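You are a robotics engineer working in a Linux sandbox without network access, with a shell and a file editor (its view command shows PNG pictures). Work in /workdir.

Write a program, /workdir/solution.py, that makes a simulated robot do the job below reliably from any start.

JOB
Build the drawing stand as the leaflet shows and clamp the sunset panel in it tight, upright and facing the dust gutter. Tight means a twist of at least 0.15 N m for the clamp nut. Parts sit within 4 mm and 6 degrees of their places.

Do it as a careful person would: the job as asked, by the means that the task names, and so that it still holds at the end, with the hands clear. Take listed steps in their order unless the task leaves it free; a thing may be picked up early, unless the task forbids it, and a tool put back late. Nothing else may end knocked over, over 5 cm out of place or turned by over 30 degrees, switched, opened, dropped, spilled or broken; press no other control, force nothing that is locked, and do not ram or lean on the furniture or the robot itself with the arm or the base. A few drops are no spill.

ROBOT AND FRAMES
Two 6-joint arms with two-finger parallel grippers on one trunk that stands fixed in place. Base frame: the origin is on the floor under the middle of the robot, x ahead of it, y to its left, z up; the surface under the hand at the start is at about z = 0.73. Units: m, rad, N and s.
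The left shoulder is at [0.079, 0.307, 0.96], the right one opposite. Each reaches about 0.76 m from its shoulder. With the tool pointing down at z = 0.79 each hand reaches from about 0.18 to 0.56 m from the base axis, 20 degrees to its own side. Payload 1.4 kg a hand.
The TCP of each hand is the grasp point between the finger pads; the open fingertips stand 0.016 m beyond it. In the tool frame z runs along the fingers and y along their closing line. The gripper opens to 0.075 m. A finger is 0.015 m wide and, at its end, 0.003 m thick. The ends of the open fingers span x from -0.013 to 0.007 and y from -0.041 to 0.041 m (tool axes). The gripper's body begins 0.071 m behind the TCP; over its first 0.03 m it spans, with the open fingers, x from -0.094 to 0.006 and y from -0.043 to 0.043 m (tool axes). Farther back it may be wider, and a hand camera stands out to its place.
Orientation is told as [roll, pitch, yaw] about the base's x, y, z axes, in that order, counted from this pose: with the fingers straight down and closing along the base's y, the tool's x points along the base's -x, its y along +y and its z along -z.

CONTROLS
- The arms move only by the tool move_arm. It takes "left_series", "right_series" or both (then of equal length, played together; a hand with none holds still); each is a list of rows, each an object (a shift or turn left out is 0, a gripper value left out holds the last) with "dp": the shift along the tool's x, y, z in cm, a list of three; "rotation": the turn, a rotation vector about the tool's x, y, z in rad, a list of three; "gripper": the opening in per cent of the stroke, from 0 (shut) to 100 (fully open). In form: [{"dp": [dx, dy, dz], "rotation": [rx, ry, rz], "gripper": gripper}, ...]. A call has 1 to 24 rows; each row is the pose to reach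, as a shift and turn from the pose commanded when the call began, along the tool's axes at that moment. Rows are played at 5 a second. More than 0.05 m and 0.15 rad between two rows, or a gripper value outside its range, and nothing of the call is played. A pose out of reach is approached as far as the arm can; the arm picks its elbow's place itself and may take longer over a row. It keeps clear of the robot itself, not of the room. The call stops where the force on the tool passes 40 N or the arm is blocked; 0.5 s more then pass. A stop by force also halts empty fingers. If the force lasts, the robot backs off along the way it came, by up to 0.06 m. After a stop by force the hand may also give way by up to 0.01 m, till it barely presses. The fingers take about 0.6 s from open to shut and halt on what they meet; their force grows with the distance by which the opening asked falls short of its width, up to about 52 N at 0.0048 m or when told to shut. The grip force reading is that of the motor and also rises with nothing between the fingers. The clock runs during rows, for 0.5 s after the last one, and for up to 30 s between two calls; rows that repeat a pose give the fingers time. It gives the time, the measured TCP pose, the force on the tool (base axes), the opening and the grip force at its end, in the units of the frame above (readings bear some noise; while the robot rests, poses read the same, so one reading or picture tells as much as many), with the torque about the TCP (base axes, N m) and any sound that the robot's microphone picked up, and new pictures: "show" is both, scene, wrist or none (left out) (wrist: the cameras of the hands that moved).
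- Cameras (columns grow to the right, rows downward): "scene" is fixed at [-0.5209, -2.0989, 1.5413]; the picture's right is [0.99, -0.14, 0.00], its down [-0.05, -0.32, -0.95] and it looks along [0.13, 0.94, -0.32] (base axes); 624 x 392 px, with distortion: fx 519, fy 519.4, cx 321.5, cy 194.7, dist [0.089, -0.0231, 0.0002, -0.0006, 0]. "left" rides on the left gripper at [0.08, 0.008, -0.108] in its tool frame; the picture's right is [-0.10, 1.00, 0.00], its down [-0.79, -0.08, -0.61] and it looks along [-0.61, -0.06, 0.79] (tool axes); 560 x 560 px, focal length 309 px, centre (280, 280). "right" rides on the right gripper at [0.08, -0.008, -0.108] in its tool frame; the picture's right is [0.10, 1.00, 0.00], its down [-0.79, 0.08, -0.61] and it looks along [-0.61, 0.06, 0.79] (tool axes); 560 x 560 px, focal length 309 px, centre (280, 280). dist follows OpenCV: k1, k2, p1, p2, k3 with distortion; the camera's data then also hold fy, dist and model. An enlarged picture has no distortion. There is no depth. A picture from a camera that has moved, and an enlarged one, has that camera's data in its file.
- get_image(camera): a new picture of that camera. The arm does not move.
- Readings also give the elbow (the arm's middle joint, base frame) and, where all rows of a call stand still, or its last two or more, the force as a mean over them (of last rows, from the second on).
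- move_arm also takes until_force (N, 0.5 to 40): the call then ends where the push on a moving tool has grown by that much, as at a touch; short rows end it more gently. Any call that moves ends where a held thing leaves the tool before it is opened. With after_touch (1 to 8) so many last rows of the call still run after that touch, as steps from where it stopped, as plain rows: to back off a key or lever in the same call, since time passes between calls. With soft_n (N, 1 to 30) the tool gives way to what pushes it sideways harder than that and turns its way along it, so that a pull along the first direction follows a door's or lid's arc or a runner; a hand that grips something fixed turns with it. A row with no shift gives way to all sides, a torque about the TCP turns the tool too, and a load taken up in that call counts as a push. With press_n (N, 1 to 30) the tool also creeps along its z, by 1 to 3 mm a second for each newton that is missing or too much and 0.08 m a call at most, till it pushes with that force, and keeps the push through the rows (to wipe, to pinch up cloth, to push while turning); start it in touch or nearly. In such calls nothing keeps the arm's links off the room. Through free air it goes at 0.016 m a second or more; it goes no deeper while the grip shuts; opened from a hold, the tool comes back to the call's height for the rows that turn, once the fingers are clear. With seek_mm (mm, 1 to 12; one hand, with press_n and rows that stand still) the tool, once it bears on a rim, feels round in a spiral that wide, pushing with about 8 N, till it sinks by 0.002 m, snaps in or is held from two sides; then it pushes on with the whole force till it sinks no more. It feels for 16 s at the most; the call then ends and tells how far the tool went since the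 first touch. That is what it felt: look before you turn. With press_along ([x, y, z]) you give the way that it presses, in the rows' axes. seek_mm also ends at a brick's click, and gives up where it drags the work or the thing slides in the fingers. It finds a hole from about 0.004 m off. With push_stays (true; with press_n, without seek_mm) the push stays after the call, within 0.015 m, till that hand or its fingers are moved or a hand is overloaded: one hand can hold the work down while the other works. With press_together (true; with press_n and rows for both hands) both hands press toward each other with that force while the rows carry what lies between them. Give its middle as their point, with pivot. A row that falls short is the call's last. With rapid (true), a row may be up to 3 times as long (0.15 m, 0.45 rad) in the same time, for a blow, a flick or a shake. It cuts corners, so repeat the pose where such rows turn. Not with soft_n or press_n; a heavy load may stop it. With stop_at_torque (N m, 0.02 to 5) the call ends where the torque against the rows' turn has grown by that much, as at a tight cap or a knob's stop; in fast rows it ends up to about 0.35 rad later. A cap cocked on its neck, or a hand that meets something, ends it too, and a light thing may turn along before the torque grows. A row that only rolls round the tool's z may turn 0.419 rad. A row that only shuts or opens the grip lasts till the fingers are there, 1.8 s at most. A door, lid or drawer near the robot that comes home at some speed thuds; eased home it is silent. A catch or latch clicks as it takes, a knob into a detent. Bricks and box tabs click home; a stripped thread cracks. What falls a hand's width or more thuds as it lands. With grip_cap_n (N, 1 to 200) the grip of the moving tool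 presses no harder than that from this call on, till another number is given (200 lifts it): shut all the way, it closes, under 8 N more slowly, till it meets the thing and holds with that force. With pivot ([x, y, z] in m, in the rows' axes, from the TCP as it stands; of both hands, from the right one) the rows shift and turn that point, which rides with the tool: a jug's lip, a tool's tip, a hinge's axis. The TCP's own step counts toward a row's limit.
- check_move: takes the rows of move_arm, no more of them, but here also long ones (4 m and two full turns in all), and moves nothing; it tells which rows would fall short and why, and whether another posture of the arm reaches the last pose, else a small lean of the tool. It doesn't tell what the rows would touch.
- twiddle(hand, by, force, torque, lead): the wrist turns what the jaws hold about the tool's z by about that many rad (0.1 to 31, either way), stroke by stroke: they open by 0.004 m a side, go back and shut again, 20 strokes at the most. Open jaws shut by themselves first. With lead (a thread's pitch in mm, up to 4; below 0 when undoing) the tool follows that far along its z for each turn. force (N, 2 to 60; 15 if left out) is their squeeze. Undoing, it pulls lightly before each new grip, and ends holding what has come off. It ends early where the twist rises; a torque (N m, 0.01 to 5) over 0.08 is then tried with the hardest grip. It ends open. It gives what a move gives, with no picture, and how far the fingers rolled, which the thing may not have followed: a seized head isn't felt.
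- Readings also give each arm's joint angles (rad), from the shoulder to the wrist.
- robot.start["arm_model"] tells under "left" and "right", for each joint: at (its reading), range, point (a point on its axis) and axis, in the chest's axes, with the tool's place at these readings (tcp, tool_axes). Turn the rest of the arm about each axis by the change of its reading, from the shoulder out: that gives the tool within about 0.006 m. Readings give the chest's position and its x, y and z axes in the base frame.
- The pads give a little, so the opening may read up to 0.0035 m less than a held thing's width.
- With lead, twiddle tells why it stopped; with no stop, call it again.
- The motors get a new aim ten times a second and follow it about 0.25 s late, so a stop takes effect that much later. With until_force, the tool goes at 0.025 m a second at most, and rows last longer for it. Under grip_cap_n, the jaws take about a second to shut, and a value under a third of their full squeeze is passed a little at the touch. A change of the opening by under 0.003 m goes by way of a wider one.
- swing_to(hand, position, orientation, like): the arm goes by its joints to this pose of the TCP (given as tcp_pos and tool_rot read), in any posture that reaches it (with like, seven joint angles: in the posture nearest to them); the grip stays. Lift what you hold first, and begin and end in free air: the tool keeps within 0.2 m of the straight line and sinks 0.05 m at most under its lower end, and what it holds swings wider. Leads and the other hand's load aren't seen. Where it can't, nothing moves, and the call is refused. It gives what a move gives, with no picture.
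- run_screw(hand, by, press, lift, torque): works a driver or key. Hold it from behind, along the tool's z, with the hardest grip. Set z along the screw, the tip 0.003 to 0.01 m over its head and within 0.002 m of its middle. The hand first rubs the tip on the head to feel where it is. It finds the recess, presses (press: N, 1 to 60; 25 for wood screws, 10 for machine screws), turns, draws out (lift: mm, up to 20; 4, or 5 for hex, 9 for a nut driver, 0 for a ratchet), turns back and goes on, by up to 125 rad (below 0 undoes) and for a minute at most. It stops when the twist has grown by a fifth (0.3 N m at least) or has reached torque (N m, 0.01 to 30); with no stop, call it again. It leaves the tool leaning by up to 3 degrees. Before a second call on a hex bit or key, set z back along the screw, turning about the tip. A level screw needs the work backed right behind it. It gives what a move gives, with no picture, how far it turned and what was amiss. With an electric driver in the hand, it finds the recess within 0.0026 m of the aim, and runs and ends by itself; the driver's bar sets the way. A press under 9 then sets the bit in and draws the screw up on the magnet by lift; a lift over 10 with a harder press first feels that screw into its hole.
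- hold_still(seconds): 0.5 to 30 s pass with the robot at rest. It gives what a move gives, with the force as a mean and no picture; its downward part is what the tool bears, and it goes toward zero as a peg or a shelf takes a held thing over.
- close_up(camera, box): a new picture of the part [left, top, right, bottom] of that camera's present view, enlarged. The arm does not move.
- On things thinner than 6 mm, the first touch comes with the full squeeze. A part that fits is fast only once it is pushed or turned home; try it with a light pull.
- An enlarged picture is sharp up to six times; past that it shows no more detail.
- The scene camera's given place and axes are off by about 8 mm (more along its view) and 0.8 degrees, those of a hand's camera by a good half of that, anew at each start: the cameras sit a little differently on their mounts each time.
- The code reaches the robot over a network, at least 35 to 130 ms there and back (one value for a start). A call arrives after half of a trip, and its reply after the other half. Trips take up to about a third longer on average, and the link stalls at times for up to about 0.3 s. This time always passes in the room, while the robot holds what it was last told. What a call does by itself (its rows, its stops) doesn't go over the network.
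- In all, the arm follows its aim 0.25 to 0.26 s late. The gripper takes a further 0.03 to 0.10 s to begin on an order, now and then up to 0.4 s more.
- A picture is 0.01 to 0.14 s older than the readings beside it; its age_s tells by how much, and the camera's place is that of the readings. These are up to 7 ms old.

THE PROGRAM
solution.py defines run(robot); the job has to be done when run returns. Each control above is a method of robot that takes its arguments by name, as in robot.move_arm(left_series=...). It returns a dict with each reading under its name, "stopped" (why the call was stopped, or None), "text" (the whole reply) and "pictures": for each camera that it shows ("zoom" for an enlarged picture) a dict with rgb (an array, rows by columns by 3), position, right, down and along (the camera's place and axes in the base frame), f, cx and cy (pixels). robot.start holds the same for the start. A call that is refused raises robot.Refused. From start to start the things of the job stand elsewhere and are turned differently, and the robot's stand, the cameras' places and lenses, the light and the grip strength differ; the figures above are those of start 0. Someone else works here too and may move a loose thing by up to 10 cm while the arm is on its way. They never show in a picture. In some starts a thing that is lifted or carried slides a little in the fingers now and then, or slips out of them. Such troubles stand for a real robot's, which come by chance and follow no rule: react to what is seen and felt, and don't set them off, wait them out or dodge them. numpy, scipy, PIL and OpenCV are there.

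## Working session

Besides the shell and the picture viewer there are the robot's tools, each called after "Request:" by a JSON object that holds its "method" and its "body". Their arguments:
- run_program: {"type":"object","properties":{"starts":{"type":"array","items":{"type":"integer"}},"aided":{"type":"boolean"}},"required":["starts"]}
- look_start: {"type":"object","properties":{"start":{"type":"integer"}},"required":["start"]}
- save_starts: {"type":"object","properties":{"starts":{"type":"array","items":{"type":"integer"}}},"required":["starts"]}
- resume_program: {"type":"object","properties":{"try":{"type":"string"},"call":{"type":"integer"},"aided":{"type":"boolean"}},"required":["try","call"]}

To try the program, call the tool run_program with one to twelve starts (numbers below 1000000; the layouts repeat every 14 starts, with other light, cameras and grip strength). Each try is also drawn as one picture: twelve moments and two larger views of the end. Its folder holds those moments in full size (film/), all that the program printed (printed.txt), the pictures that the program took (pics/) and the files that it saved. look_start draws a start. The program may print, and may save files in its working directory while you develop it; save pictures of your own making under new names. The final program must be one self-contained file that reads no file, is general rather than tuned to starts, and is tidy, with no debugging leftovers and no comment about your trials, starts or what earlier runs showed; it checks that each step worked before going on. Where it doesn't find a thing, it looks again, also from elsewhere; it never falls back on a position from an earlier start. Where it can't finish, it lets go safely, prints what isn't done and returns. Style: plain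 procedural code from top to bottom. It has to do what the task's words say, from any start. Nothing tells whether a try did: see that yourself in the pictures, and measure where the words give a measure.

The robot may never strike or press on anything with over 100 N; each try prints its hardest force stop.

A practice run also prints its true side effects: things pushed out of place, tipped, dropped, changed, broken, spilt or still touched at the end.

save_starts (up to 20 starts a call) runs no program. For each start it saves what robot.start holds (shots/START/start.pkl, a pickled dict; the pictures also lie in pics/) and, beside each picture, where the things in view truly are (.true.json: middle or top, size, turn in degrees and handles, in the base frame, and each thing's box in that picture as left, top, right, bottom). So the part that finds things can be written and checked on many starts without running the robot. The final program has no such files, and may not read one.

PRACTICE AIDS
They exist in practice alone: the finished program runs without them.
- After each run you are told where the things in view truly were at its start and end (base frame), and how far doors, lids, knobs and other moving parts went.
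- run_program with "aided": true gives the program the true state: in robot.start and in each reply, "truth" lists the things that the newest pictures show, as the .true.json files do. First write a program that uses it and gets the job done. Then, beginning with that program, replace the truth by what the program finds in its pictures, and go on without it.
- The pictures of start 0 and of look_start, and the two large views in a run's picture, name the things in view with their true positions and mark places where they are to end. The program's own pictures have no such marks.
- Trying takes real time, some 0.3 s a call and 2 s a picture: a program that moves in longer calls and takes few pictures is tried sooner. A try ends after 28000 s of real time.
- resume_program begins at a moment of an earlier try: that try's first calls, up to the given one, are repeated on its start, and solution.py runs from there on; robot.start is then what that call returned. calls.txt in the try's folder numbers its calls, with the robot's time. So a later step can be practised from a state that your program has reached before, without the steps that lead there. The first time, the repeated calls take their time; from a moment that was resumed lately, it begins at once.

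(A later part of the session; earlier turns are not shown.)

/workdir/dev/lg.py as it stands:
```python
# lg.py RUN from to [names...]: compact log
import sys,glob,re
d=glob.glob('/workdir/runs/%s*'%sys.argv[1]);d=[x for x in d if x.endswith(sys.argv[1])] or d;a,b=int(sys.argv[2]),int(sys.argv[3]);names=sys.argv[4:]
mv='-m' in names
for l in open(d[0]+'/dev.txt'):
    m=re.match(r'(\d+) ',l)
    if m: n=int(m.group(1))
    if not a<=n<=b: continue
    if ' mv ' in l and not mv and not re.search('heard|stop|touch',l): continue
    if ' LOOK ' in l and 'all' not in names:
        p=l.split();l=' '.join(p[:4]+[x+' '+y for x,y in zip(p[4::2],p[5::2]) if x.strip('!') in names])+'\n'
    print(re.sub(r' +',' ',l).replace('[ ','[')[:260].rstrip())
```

Request:
{"method": "run_program", "body": {"starts": [15,16,17,22]}}

```text
start 15: the program ran to its end; ended at 1667 s after 878 calls; force stops 0; side effects: te post0 is still touched; picture: runs/031_start15/film.png
truly, at the start (base frame, m): stand base middle [0.349, 0.023, 0.759], turned -19.0 degrees; stand post middle [0.417, -0.225, 0.748], turned 180.0 degrees; stand post middle [0.473, -0.225, 0.748], turned 180.0 degrees; head rail middle [0.26, -0.277, 0.753], turned 66.0 degrees; grooved ledge middle [0.457, 0.285, 0.751], turned -70.0 degrees; dust gutter middle [0.324, 0.285, 0.74], turned -67.0 degrees; sunset panel middle [0.609, -0.175, 0.829], turned -90.0 degrees; panel clamp middle [0.568, 0.24, 0.75], turned 57.0 degrees; clamp nut middle [0.622, -0.422, 0.737], turned 62.0 degrees; slotted block middle [0.607, -0.175, 0.753], turned -90.0 degrees; drawing board middle [0.632, 0.025, 0.734], turned -90.0 degrees; rammer middle [0.502, 0.433, 0.756], turned -90.0 degrees; press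 nut middle [0.435, 0.45, 0.737], turned -90.0 degrees
truly, at the end (base frame, m): stand base middle [0.317, -0.103, 0.752], turned -91.0 degrees; stand post middle [0.223, -0.36, 1.008], turned -113.0 degrees; stand post middle [0.359, -0.033, 0.835], turned -92.0 degrees; head rail middle [0.278, -0.361, 0.753], turned -90.0 degrees; grooved ledge middle [0.457, 0.285, 0.751], turned -70.0 degrees; dust gutter middle [0.324, 0.285, 0.74], turned -67.0 degrees; sunset panel middle [0.61, -0.175, 0.829], turned -90.0 degrees; panel clamp middle [0.568, 0.24, 0.75], turned 57.0 degrees; clamp nut middle [0.622, -0.422, 0.737], turned 62.0 degrees; press nut middle [0.435, 0.45, 0.737], turned -90.0 degrees; rammer middle [0.502, 0.433, 0.756], turned -90.0 degrees; press nut middle [0.435, 0.52, 0.737], turned -90.0 degrees; rammer middle [0.502, 0.485, 0.756], turned -90.0 degrees; rammer middle [0.502, 0.537, 0.756], turned -90.0 degrees; rammer middle [0.548, 0.459, 0.756], turned -90.0 degrees; rammer holder middle [0.525, 0.485, 0.74], turned -90.0 degrees
Trouble: the post 1 slipped out of the fingers
Trouble: a pose is out of the right arm's reach
Trouble: the post 1 slipped out of the fingers
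Trouble: the right arm did not get there (stopped in row 1 (right hand): the held thing left the tool; the commanded pose is now the measured one)
Trouble: the post 1 does not go into its seat
Trouble: the fingers missed the post 2
Trouble: the fingers missed the post 2
Trouble: the post 2 does not go into its seat
Trouble: the post 2 does not go into its seat
Trouble: the post 2 does not go into its seat
Not done: the post 2 is not in its place; the ledge is not in its place; the gutter is not in its place; the rail is not in its place; the panel is not in its place; the clamp is not in its place; the nut is not in its place; the nut is not tight

start 16: the program ran to its end; ended at 1001 s after 525 calls; force stops 1, the hardest at 40 N; side effects: te panel is still touched; picture: runs/031_start16/film.png
truly, at the start (base frame, m): stand base middle [0.433, 0.075, 0.761], turned 81.0 degrees; stand post middle [0.419, -0.185, 0.748], turned 180.0 degrees; stand post middle [0.475, -0.185, 0.748], turned 180.0 degrees; head rail middle [0.613, -0.32, 0.761], turned -30.0 degrees; grooved ledge middle [0.604, 0.166, 0.751], turned -70.0 degrees; dust gutter middle [0.547, 0.378, 0.749], turned -25.0 degrees; sunset panel middle [0.611, -0.135, 0.829], turned -90.0 degrees; panel clamp middle [0.38, 0.277, 0.746], turned 112.0 degrees; clamp nut middle [0.339, -0.134, 0.737], turned 119.0 degrees; drawing board middle [0.634, 0.065, 0.734], turned -90.0 degrees
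truly, at the end (base frame, m): stand base middle [0.317, -0.099, 0.752], turned -90.0 degrees; stand post middle [0.358, -0.169, 0.835], turned -90.0 degrees; stand post middle [0.357, -0.029, 0.835], turned -89.0 degrees; head rail middle [0.357, -0.1, 0.933], turned 90.0 degrees; grooved ledge middle [0.33, -0.098, 0.772], turned -90.0 degrees; dust gutter middle [0.282, -0.099, 0.765], turned -90.0 degrees; sunset panel middle [0.248, -0.358, 0.972], turned -35.0 degrees; panel clamp middle [0.38, 0.277, 0.746], turned 112.0 degrees; clamp nut middle [0.337, -0.274, 0.737], turned 137.0 degrees; press nut middle [0.435, 0.5, 0.737], turned -90.0 degrees; rammer middle [0.502, 0.483, 0.756], turned -90.0 degrees; press nut middle [0.435, 0.57, 0.737], turned -90.0 degrees; rammer middle [0.502, 0.535, 0.756], turned -90.0 degrees; rammer middle [0.548, 0.509, 0.756], turned -90.0 degrees; rammer middle [0.502, 0.587, 0.756], turned -90.0 degrees; rammer holder middle [0.525, 0.535, 0.74], turned -90.0 degrees
Trouble: the post 2 slipped out of the fingers
Trouble: the post 2 does not go into its seat
Trouble: the right arm did not get there (it fell short)
Trouble: the right arm did not get there (stopped in row 4 (right hand): the force on the tool passed its limit at 40 N (the readings are from after the stop); the commanded pose is now the measured one)
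t(w,'%d'%DEV.n);say('STEP',[p.name for p in loose_parts(w)][:1],*['%s %.1f'%(t.name,t.trust) for t in w.things.values() if t.trust<.3]);return _next(w)
                                                                                                                                                            ~~~~~^^^
  File "solution.py", line 1918, in next_move
    add_part(w, loose[0])
    ~~~~~~~~^^^^^^^^^^^^^
  File "solution.py", line 1826, in add_part
    fit_part(w, thing, thing.seat)
                       ^^^^^^^^^^
AttributeError: 'types.SimpleNamespace' object has no attribute 'seat'

start 17: the program ran to its end; ended at 1378 s after 745 calls; force stops 0; side effects: none; picture: runs/031_start17/film.png
truly, at the start (base frame, m): stand base middle [0.423, 0.033, 0.76], turned 3.0 degrees; stand post middle [0.467, -0.175, 0.748], turned -180.0 degrees; stand post middle [0.523, -0.175, 0.748], turned -180.0 degrees; head rail middle [0.579, -0.175, 0.762], turned -90.0 degrees; grooved ledge middle [0.529, 0.35, 0.751], turned -102.0 degrees; dust gutter middle [0.258, 0.29, 0.74], turned -87.0 degrees; sunset panel middle [0.659, -0.125, 0.829], turned -90.0 degrees; panel clamp middle [0.643, 0.346, 0.75], turned -143.0 degrees; clamp nut middle [0.288, -0.126, 0.737], turned -16.0 degrees; drawing board middle [0.682, 0.075, 0.734], turned -90.0 degrees
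truly, at the end (base frame, m): stand base middle [0.329, -0.094, 0.752], turned -88.0 degrees; stand post middle [0.371, -0.163, 0.835], turned -89.0 degrees; stand post middle [0.367, -0.023, 0.835], turned -89.0 degrees; head rail middle [0.369, -0.092, 0.933], turned -89.0 degrees; grooved ledge middle [0.341, -0.094, 0.772], turned -89.0 degrees; dust gutter middle [0.293, -0.095, 0.765], turned -88.0 degrees; sunset panel middle [0.351, -0.091, 0.85], turned -89.0 degrees; panel clamp middle [0.361, -0.092, 0.931], turned -89.0 degrees; clamp nut middle [0.369, -0.092, 0.949], turned 11.0 degrees; press nut middle [0.485, 0.5, 0.737], turned -90.0 degrees; rammer middle [0.552, 0.483, 0.756], turned -90.0 degrees; press nut middle [0.485, 0.57, 0.737], turned -90.0 degrees; rammer middle [0.552, 0.535, 0.756], turned -90.0 degrees
Trouble: the pictures do not show the rail over its seat
tion.py", line 2026, in run
    try: experiment(robot)
         ~~~~~~~~~~^^^^^^^
  File "solution.py", line 2029, in experiment
    def experiment(robot): real_run(Proxy(robot))
                           ~~~~~~~~^^^^^^^^^^^^^^
  File "solution.py", line 1952, in run
    undone = [f"the {part.name} is not in its place" for part in loose_parts(w)] + ["the nut is not tight"] * (w.nut_twist < TIGHT)
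                                                                                   ~~~~~~~~~~~~~~~~~~~~~~~~~^~~~~~~~~~~~~~~~~~~~~~~
TypeError: can't multiply sequence by non-int of type 'numpy.bool'

start 22: the program ran to its end; ended at 1112 s after 623 calls; force stops 1, the hardest at 42 N; side effects: none; picture: runs/031_start22/film.png
truly, at the start (base frame, m): stand base middle [0.509, 0.11, 0.761], turned 6.0 degrees; stand post middle [0.477, -0.123, 0.748], turned 180.0 degrees; stand post middle [0.533, -0.123, 0.748], turned 180.0 degrees; head rail middle [0.573, -0.328, 0.753], turned 161.0 degrees; grooved ledge middle [0.349, 0.39, 0.742], turned -89.0 degrees; dust gutter middle [0.557, 0.387, 0.749], turned -90.0 degrees; sunset panel middle [0.669, -0.074, 0.829], turned -90.0 degrees; panel clamp middle [0.665, 0.327, 0.75], turned -117.0 degrees; clamp nut middle [0.702, -0.192, 0.746], turned -59.0 degrees; slotted block middle [0.667, -0.074, 0.753], turned -90.0 degrees
truly, at the end (base frame, m): stand base middle [0.331, -0.099, 0.752], turned -93.0 degrees; stand post middle [0.368, -0.171, 0.835], turned 87.0 degrees; stand post middle [0.374, -0.031, 0.835], turned 87.0 degrees; head rail middle [0.371, -0.101, 0.933], turned -93.0 degrees; grooved ledge middle [0.343, -0.1, 0.772], turned -93.0 degrees; dust gutter middle [0.297, -0.099, 0.765], turned 87.0 degrees; sunset panel middle [0.669, -0.074, 0.829], turned -90.0 degrees; panel clamp middle [0.665, 0.327, 0.75], turned -117.0 degrees; clamp nut middle [0.702, -0.192, 0.746], turned -59.0 degrees; press nut middle [0.485, 0.55, 0.737], turned -90.0 degrees; rammer middle [0.552, 0.533, 0.756], turned -90.0 degrees
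Trouble: the hands lost their hold on the base
Trouble: a pose is out of the right arm's reach
Trouble: no hand can bring the panel from where it is to the stand
Trouble: no hand can bring the panel from where it is to the stand
Trouble: no hand can bring the panel from where it is to the stand
Trouble: no hand can bring the panel from where it is to the stand
Trouble: no hand can bring the panel from where it is to the stand
Trouble: no hand can bring the panel from where it is to the stand
Trouble: no hand can bring the panel from where it is to the stand
Trouble: no hand can bring the panel from where it is to the stand
Not done: the panel is not in its place; the clamp is not in its place; the nut is not in its place; the nut is not tight
```

```bash
cd /workdir/dev; python lg.py 031_start15 0 999 x | grep -v "LOOK\|CHECKP" | cut -c1-135 | head -150
```

```text
0 STEP ['post 1'] base 0.0 post 1 0.0 post 2 0.0 ledge 0.0 gutter 0.0 rail 0.0 panel 0.0 clamp 0.0 nut 0.0 block 0.0 board 0.0
26 FIND base least 0.30 1.97 (array([363.7, 25.4, 738.4]), -19)
26 FIND board least 0.30 2.06 (array([395.3, 26.2, 730.1]), -90)
26 FIND ledge least 0.30 2.59 (array([465.9, 288.4, 738.8]), -70)
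26 FIND post 1 least 0.30 2.11 (array([482. , -223.7, 746.6]), 180)
26 FIND post 2 least 0.30 1.85 (array([425.5, -223. , 747.6]), 0)
26 FIND rail least 0.30 2.30 (array([267.3, -275.1, 729.3]), -114)
26 FIND block least 0.30 1.18 (array([615.1, -172.6, 738.8]), 90)
26 FIND panel least 0.30 1.82 (array([611.4, -172.8, 748.5]), -90)
26 FIND clamp least 0.30 3.57 (array([576.4, 243.9, 738.3]), 57)
26 FIND gutter least 0.30 1.26 (array([329.9, 289.8, 728.1]), 113)
26 FIND nut least 0.30 1.26 (array([628.8, -418.2, 730.6]), 54)
26 STEP ['post 1']
26 TAKE rail right [0. -0. 20. 0. -0. 3141.6] skew 0.00 cost 21.6 [285. -360. 730.]
35 in hand [0.3 -0.1 -0.1 21.1 7.1 1.6]
42 STEP ['post 1']
42 CARRY [357.4 27.9 737.1] [322.4 -100. 730. ] cost 2.0
60 carried [-0.4 0.4 0. 0. 0. -24.6]
60 STEP ['post 1']
60 TAKE post 1 right [0. 8.4 -71.1 -1702.1 1702.1 793.7] skew 0.00 cost 0.8 True
70 mv r6 p[474.2 -306.8 802.1] F[-0.2 0.3 0. ] M[-0.05, 0.02, -0.02] w0.0 g42 stopped in row 6 (right hand): the held thing left the to
70 PRINT Trouble: the post 1 slipped out of the fingers
70 at run > next_move > next_move > add_part > take > take > glide > go_through > play > check_holds
97 FIND post 1 least 0.30 2.43 (array([479.6, -226.5, 746.4]), -179)
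97 FIND post 2 least 0.30 2.26 (array([443.9, -177.2, 746.4]), 180)
97 STEP ['post 1']
97 TAKE post 1 right [0. 10. 85. -1209.2 -1209.2 -1209.2] skew 0.00 cost 1.8 True
106 in hand [1.8 -0.3 -0.2 -1.6 -22.5 8.5]
120 lowered [1 1] [-0.6 2.6 19.5 -0.8 2.6 19.3 -0.8 2.9 19.6 -0.5 2.9 19.8]
122 stuck [2.2 -3.6 19.5 1.8 -3.6 19.9 1.8 -3. 20.1 2.2 -3. 19.7]
133 lowered [-1 1] [-2.2 1. 19.1 -2.1 1. 19. -2.1 0.9 19.1 -2.2 0.9 19.2]
135 stuck [-1. -3. 19.8 -1.1 -3. 20.2 -1.1 -2.9 20.2 -1. -3. 19.9]
149 PRINT Trouble: a pose is out of the right arm's reach
149 at run > next_move > next_move > add_part > fit_part > put_into_seat > bearing > postures_for
183 STEP ['post 1']
183 TAKE post 1 right [0. 9. 85. -1209.2 -1209.2 -1209.2] skew 0.00 cost 1.2 True
190 PRINT Trouble: the post 1 slipped out of the fingers
190 at run > next_move > next_move > add_part > take > take > glide > go_through > play > check_holds
191 mv r12 p[485.1 -134.2 804.2] F[-3. -1. 0.4] M[0.01, 0.06, 0.03] w0.0 g45 stopped in row 1 (right hand): the held thing left the too
191 PRINT Trouble: the right arm did not get there (stopped in row 1 (right hand): the held thing left the tool; the commanded pose is 
191 at run > recover > survey > look_around > park > travel > go_through
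218 FIND post 1 least 0.30 2.26 (array([493.5, -45.7, 746.8]), 0)
218 STEP ['post 1']
218 TAKE post 1 left [0. 10. -85. -1209.2 1209.2 1209.2] skew 0.15 cost 1.7 True
227 in hand [-1. 0.2 -2.5 -27.3 -46.6 1. ]
241 lowered [-1 1] [-2.5 2.1 20.4 -2.5 2.5 20.3 -2.2 2.5 20.2 -2.2 2.1 20.2]
243 stuck [-1.6 -2.4 20. -1.6 -2. 20.1 -1.4 -2. 20.4 -1.3 -2.4 20.3]
260 lowered [1 1] [1.4 1.6 19.1 1.4 1.9 19.3 1.6 1.9 19.2 1.6 1.6 19. ]
262 stuck [0.4 -1. 19.4 0.4 -0.7 19.7 0.6 -0.7 19.9 0.6 -1. 19.7]
279 lowered [-1 1] [-1.4 1.5 20.7 -1.4 1.8 20.7 -1.2 1.8 20.6 -1.1 1.5 20.5]
281 stuck [-1.3 -2.9 20.3 -1.3 -2.4 20.4 -1. -2.4 20.7 -1. -2.9 20.6]
294 lowered [1 1] [1.2 3. 20.4 1.2 3.1 20.6 1.3 3.1 20.4 1.3 3. 20.2]
296 stuck [0.7 -2.4 20.2 0.7 -2.2 20.4 0.8 -2.2 20.7 0.8 -2.4 20.6]
306 lowered [-1 1] [-0.6 1.9 19.4 -0.6 1.7 19. -0.7 1.7 18.9 -0.7 1.9 19.3]
308 stuck [0.9 -1.3 20.1 0.9 -1.4 19.8 0.8 -1.4 20.2 0.8 -1.3 20.4]
327 lowered [1 1] [1.1 2.6 19. 1.1 2.6 19.2 1. 2.6 19. 1. 2.6 18.8]
329 stuck [0.2 -0.4 19.2 0.2 -0.3 19.4 0.3 -0.3 19.6 0.3 -0.4 19.5]
331 PRINT Trouble: the post 1 does not go into its seat
331 at run > next_move > next_move > add_part > fit_part > put_into_seat
365 FIND post 2 least 0.30 1.95 (array([436.9, -177.2, 747.5]), 5)
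365 STEP ['post 1']
365 TAKE post 1 left [0. 9. -64. -1209.2 1209.2 1209.2] skew 0.00 cost 0.7 True
374 in hand [-1.3 0. 1.8 2.7 -44.4 10.6]
390 lowered [1 1] [-1.5 -0.9 11.6 -1.4 -0.9 11.8 -1.4 -0.9 11.6 -1.5 -0.9 11.4]
392 slide [-1.7 -1.3 8.8 -1.7 -1.3 8.8 -1.7 -1.2 8.9 -1.7 -1.2 8.8]
393 slide [-2. -1.1 3.2 -2. -1.1 3.2 -2. -1.1 3.2 -2. -1.1 3.2]
394 slide [-2.4 -1.1 0.2 -2.4 -1.1 0.2 -2.4 -1. 0.2 -2.4 -1. 0.2]
396 home [-0.8 -0.3 0.7 -0.7 -0.3 0.7 -0.7 -0.2 0.9 -0.8 -0.2 0.9]
400 released True [-0.8 -0.1 -0.1 -0.8 -0.1 -0.1 -0.8 -0.1 -0.1 -0.8 -0.1 -0.1]
400 STEP ['post 2']
400 TAKE post 2 right [0. 8.2 90.7 -748.6 -748.6 -1438. ] skew 0.00 cost 1.1 True
410 PRINT Trouble: the fingers missed the post 2
410 at run > next_move > next_move > add_part > take > take
437 STEP ['post 2']
437 TAKE post 2 right [0. 8.7 90. -815.5 -815.5 -1412.5] skew 0.00 cost 1.1 True
445 PRINT Trouble: the fingers missed the post 2
445 at run > next_move > next_move > add_part > take > take
472 FIND gutter least 0.75 0.95 (array([330.9, 289.5, 728.5]), 113)
472 STEP ['post 2']
472 TAKE post 2 right [0. 8.2 90.7 -748.6 -748.6 -1438. ] skew 0.00 cost 1.1 True
481 in hand [-0.5 0. 3.2 8. -11.9 -9.9]
493 lowered [1 1] [2.5 6.7 19.9 2.3 6.7 19.6 2.3 7. 19.5 2.5 7. 19.7]
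495 stuck [1.9 -3. 20.2 1.9 -3. 20.8 1.9 -2.9 20.8 1.9 -2.9 20.2]
509 lowered [-1 1] [-1.2 3.6 19.6 -1.3 3.6 19.4 -1.3 3.7 19.5 -1.2 3.7 19.7]
511 stuck [-1. -1.1 19.8 -1.1 -1.1 20.1 -1.1 -1. 20.3 -1. -1. 19.9]
529 lowered [1 1] [2.1 7. 20.1 1.9 7. 19.7 1.9 7.2 19.6 2.1 7.2 20. ]
531 stuck [2. -4. 19.9 1.9 -4. 20.4 1.9 -3.9 20.3 2. -4. 19.8]
543 lowered [-1 1] [-1.1 5.6 19.7 -1.2 5.6 19.5 -1.2 5.7 19.5 -1.1 5.7 19.7]
545 stuck [-1. -4.1 19.9 -0.9 -4.1 20.6 -0.9 -4.3 20.7 -1. -4.3 19.9]
558 lowered [1 1] [1. 5.5 19.8 0.8 5.5 19.5 0.8 5.8 19.5 1. 5.7 19.8]
560 stuck [1.3 -5.3 19.5 1.1 -5.2 20.2 1.1 -4.9 20.2 1.3 -4.9 19.6]
572 lowered [-1 1] [-1.1 5.7 20. -1.2 5.7 19.7 -1.2 5.8 19.9 -1.1 5.8 20.2]
574 stuck [-1.1 -4.1 20.5 -1.2 -4. 21. -1.2 -3.9 21.2 -1.1 -3.9 20.6]
576 PRINT Trouble: the post 2 does not go into its seat
576 at run > next_move > next_move > add_part > fit_part > put_into_seat
610 FIND gutter least 0.83 1.18 (array([331.3, 289. , 728.7]), -67)
610 STEP ['post 2']
610 TAKE post 2 right [0. 8.2 90.7 -748.6 -748.6 -1438. ] skew 0.00 cost 1.1 True
619 in hand [-0.8 0.1 4. -3.9 -6.8 8.3]
635 lowered [1 1] [0.1 4.6 19.6 0.1 4.6 19.4 0.1 4.7 19.3 0.1 4.7 19.6]
637 stuck [1.8 -1.5 20.4 1.7 -1.5 20.6 1.7 -1.3 20.5 1.8 -1.3 20.2]
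654 lowered [-1 1] [-1.5 5.6 19.7 -1.5 5.6 19.4 -1.5 5.5 19.5 -1.5 5.5 19.8]
656 stuck [-0.4 -1. 19.5 -0.4 -1. 19.8 -0.4 -1. 19.8 -0.4 -1. 19.5]
669 lowered [1 1] [1.5 5.5 20. 1.4 5.5 19.7 1.4 5.7 19.6 1.5 5.7 19.9]
671 stuck [1.6 -2.2 19.6 1.4 -2.2 20. 1.4 -1.9 20. 1.6 -1.9 19.6]
689 lowered [-1 1] [-0.5 5.9 19.8 -0.6 6. 19.5 -0.6 6.1 19.5 -0.5 6.1 19.8]
691 stuck [-0.4 -2.8 19.6 -0.5 -2.8 20.1 -0.5 -2.7 20.1 -0.4 -2.7 19.6]
705 lowered [1 1] [0.6 5.1 19.8 0.4 5.1 19.5 0.4 5.3 19.5 0.6 5.3 19.8]
707 stuck [1.8 -2.3 19.5 1.5 -2.2 19.9 1.5 -1.8 19.9 1.8 -1.9 19.5]
719 lowered [-1 1] [-1.4 6.3 19.2 -1.5 6.3 18.9 -1.5 6.4 19. -1.4 6.4 19.4]
721 stuck [-0.7 -1.8 19.4 -0.8 -1.8 19.7 -0.8 -1.5 19.9 -0.7 -1.5 19.6]
723 PRINT Trouble: the post 2 does not go into its seat
723 at run > next_move > next_move > add_part > fit_part > put_into_seat
757 FIND nut least 0.88 1.31 (array([629. , -421.8, 729.3]), -32)
757 STEP ['post 2']
757 TAKE post 2 right [0. 8.2 90.7 -748.6 -748.6 -1438. ] skew 0.00 cost 1.1 True
765 in hand [0.2 -0.1 4. -4.2 -7.9 6.8]
778 lowered [-1 1] [-2.3 6.8 19.8 -2.3 6.8 19.5 -2.3 6.9 19.6 -2.3 6.9 19.9]
780 stuck [-0.7 -1.8 19.9 -0.9 -1.8 20.4 -0.9 -1.5 20.3 -0.7 -1.5 19.8]
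793 lowered [1 1] [1.7 6.9 19.9 1.6 6.9 19.5 1.6 7. 19.4 1.7 7. 19.8]
795 stuck [2.2 -3.6 19.9 2. -3.6 20.5 2. -3.3 20.4 2.2 -3.3 19.7]
819 lowered [-1 1] [-1.3 5.7 19.7 -1.4 5.7 19.4 -1.4 5.8 19.5 -1.3 5.8 19.8]
821 stuck [-0.8 -2.5 19.6 -0.9 -2.5 20.1 -0.9 -2.4 20.2 -0.8 -2.4 19.7]
836 lowered [1 1] [1.8 6.6 19.8 1.7 6.6 19.5 1.7 6.8 19.3 1.8 6.8 19.6]
838 stuck [2.2 -4. 19.7 2. -4. 20.4 2. -3.7 20.2 2.2 -3.7 19.5]
852 lowered [-1 1] [-11.3 5.3 19.5 -11.2 5.3 19.3 -11.2 5.2 20.2 -11.3 5.2 20.5]
854 stuck [-13.5 -3.6 19.3 -13.3 -3.6 19.8 -13.2 -3.9 20.9 -13.5 -3.9 20.4]
872 lowered [1 1] [0.9 6.8 19.6 0.7 6.8 19.2 0.7 7.1 19.2 0.9 7.1 19.6]
874 stuck [2.7 -3.9 19.5 2.3 -3.9 20.1 2.3 -3.3 20.1 2.7 -3.3 19.4]
876 PRINT Trouble: the post 2 does not go into its seat
876 at run > next_move > next_move > add_part > fit_part > put_into_seat
878 PRINT Not done: the post 2 is not in its place; the ledge is not in its place; the gutter is not in its place; the rail is not in i
878 END real 1904s
```

```bash
cd /workdir && wc -l src/* && cat mk.sh
```

```text
  155 src/p1_frames.py
  148 src/p2_models.py
  143 src/p3_filter.py
  202 src/p4_edges.py
  264 src/p5_motion.py
  107 src/p6_look.py
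  219 src/p6z_find.py
  245 src/p7_grasp.py
  141 src/p8_build.py
  204 src/p9_fit.py
   70 src/q1_nut.py
   55 src/q2_job.py
 1953 total
#!/bin/bash
# mk.sh            -> final solution;  mk.sh exp.py -> with the dev harness and that experiment
cd /workdir; export LC_ALL=C
if [ -z "$1" ]; then cat src/[pq][0-9]*.py > solution.py; else cat src/[pq][0-9]*.py dev/harness.py "$1" > solution.py; fi
python -c "import ast;ast.parse(open('/workdir/solution.py').read())"
```

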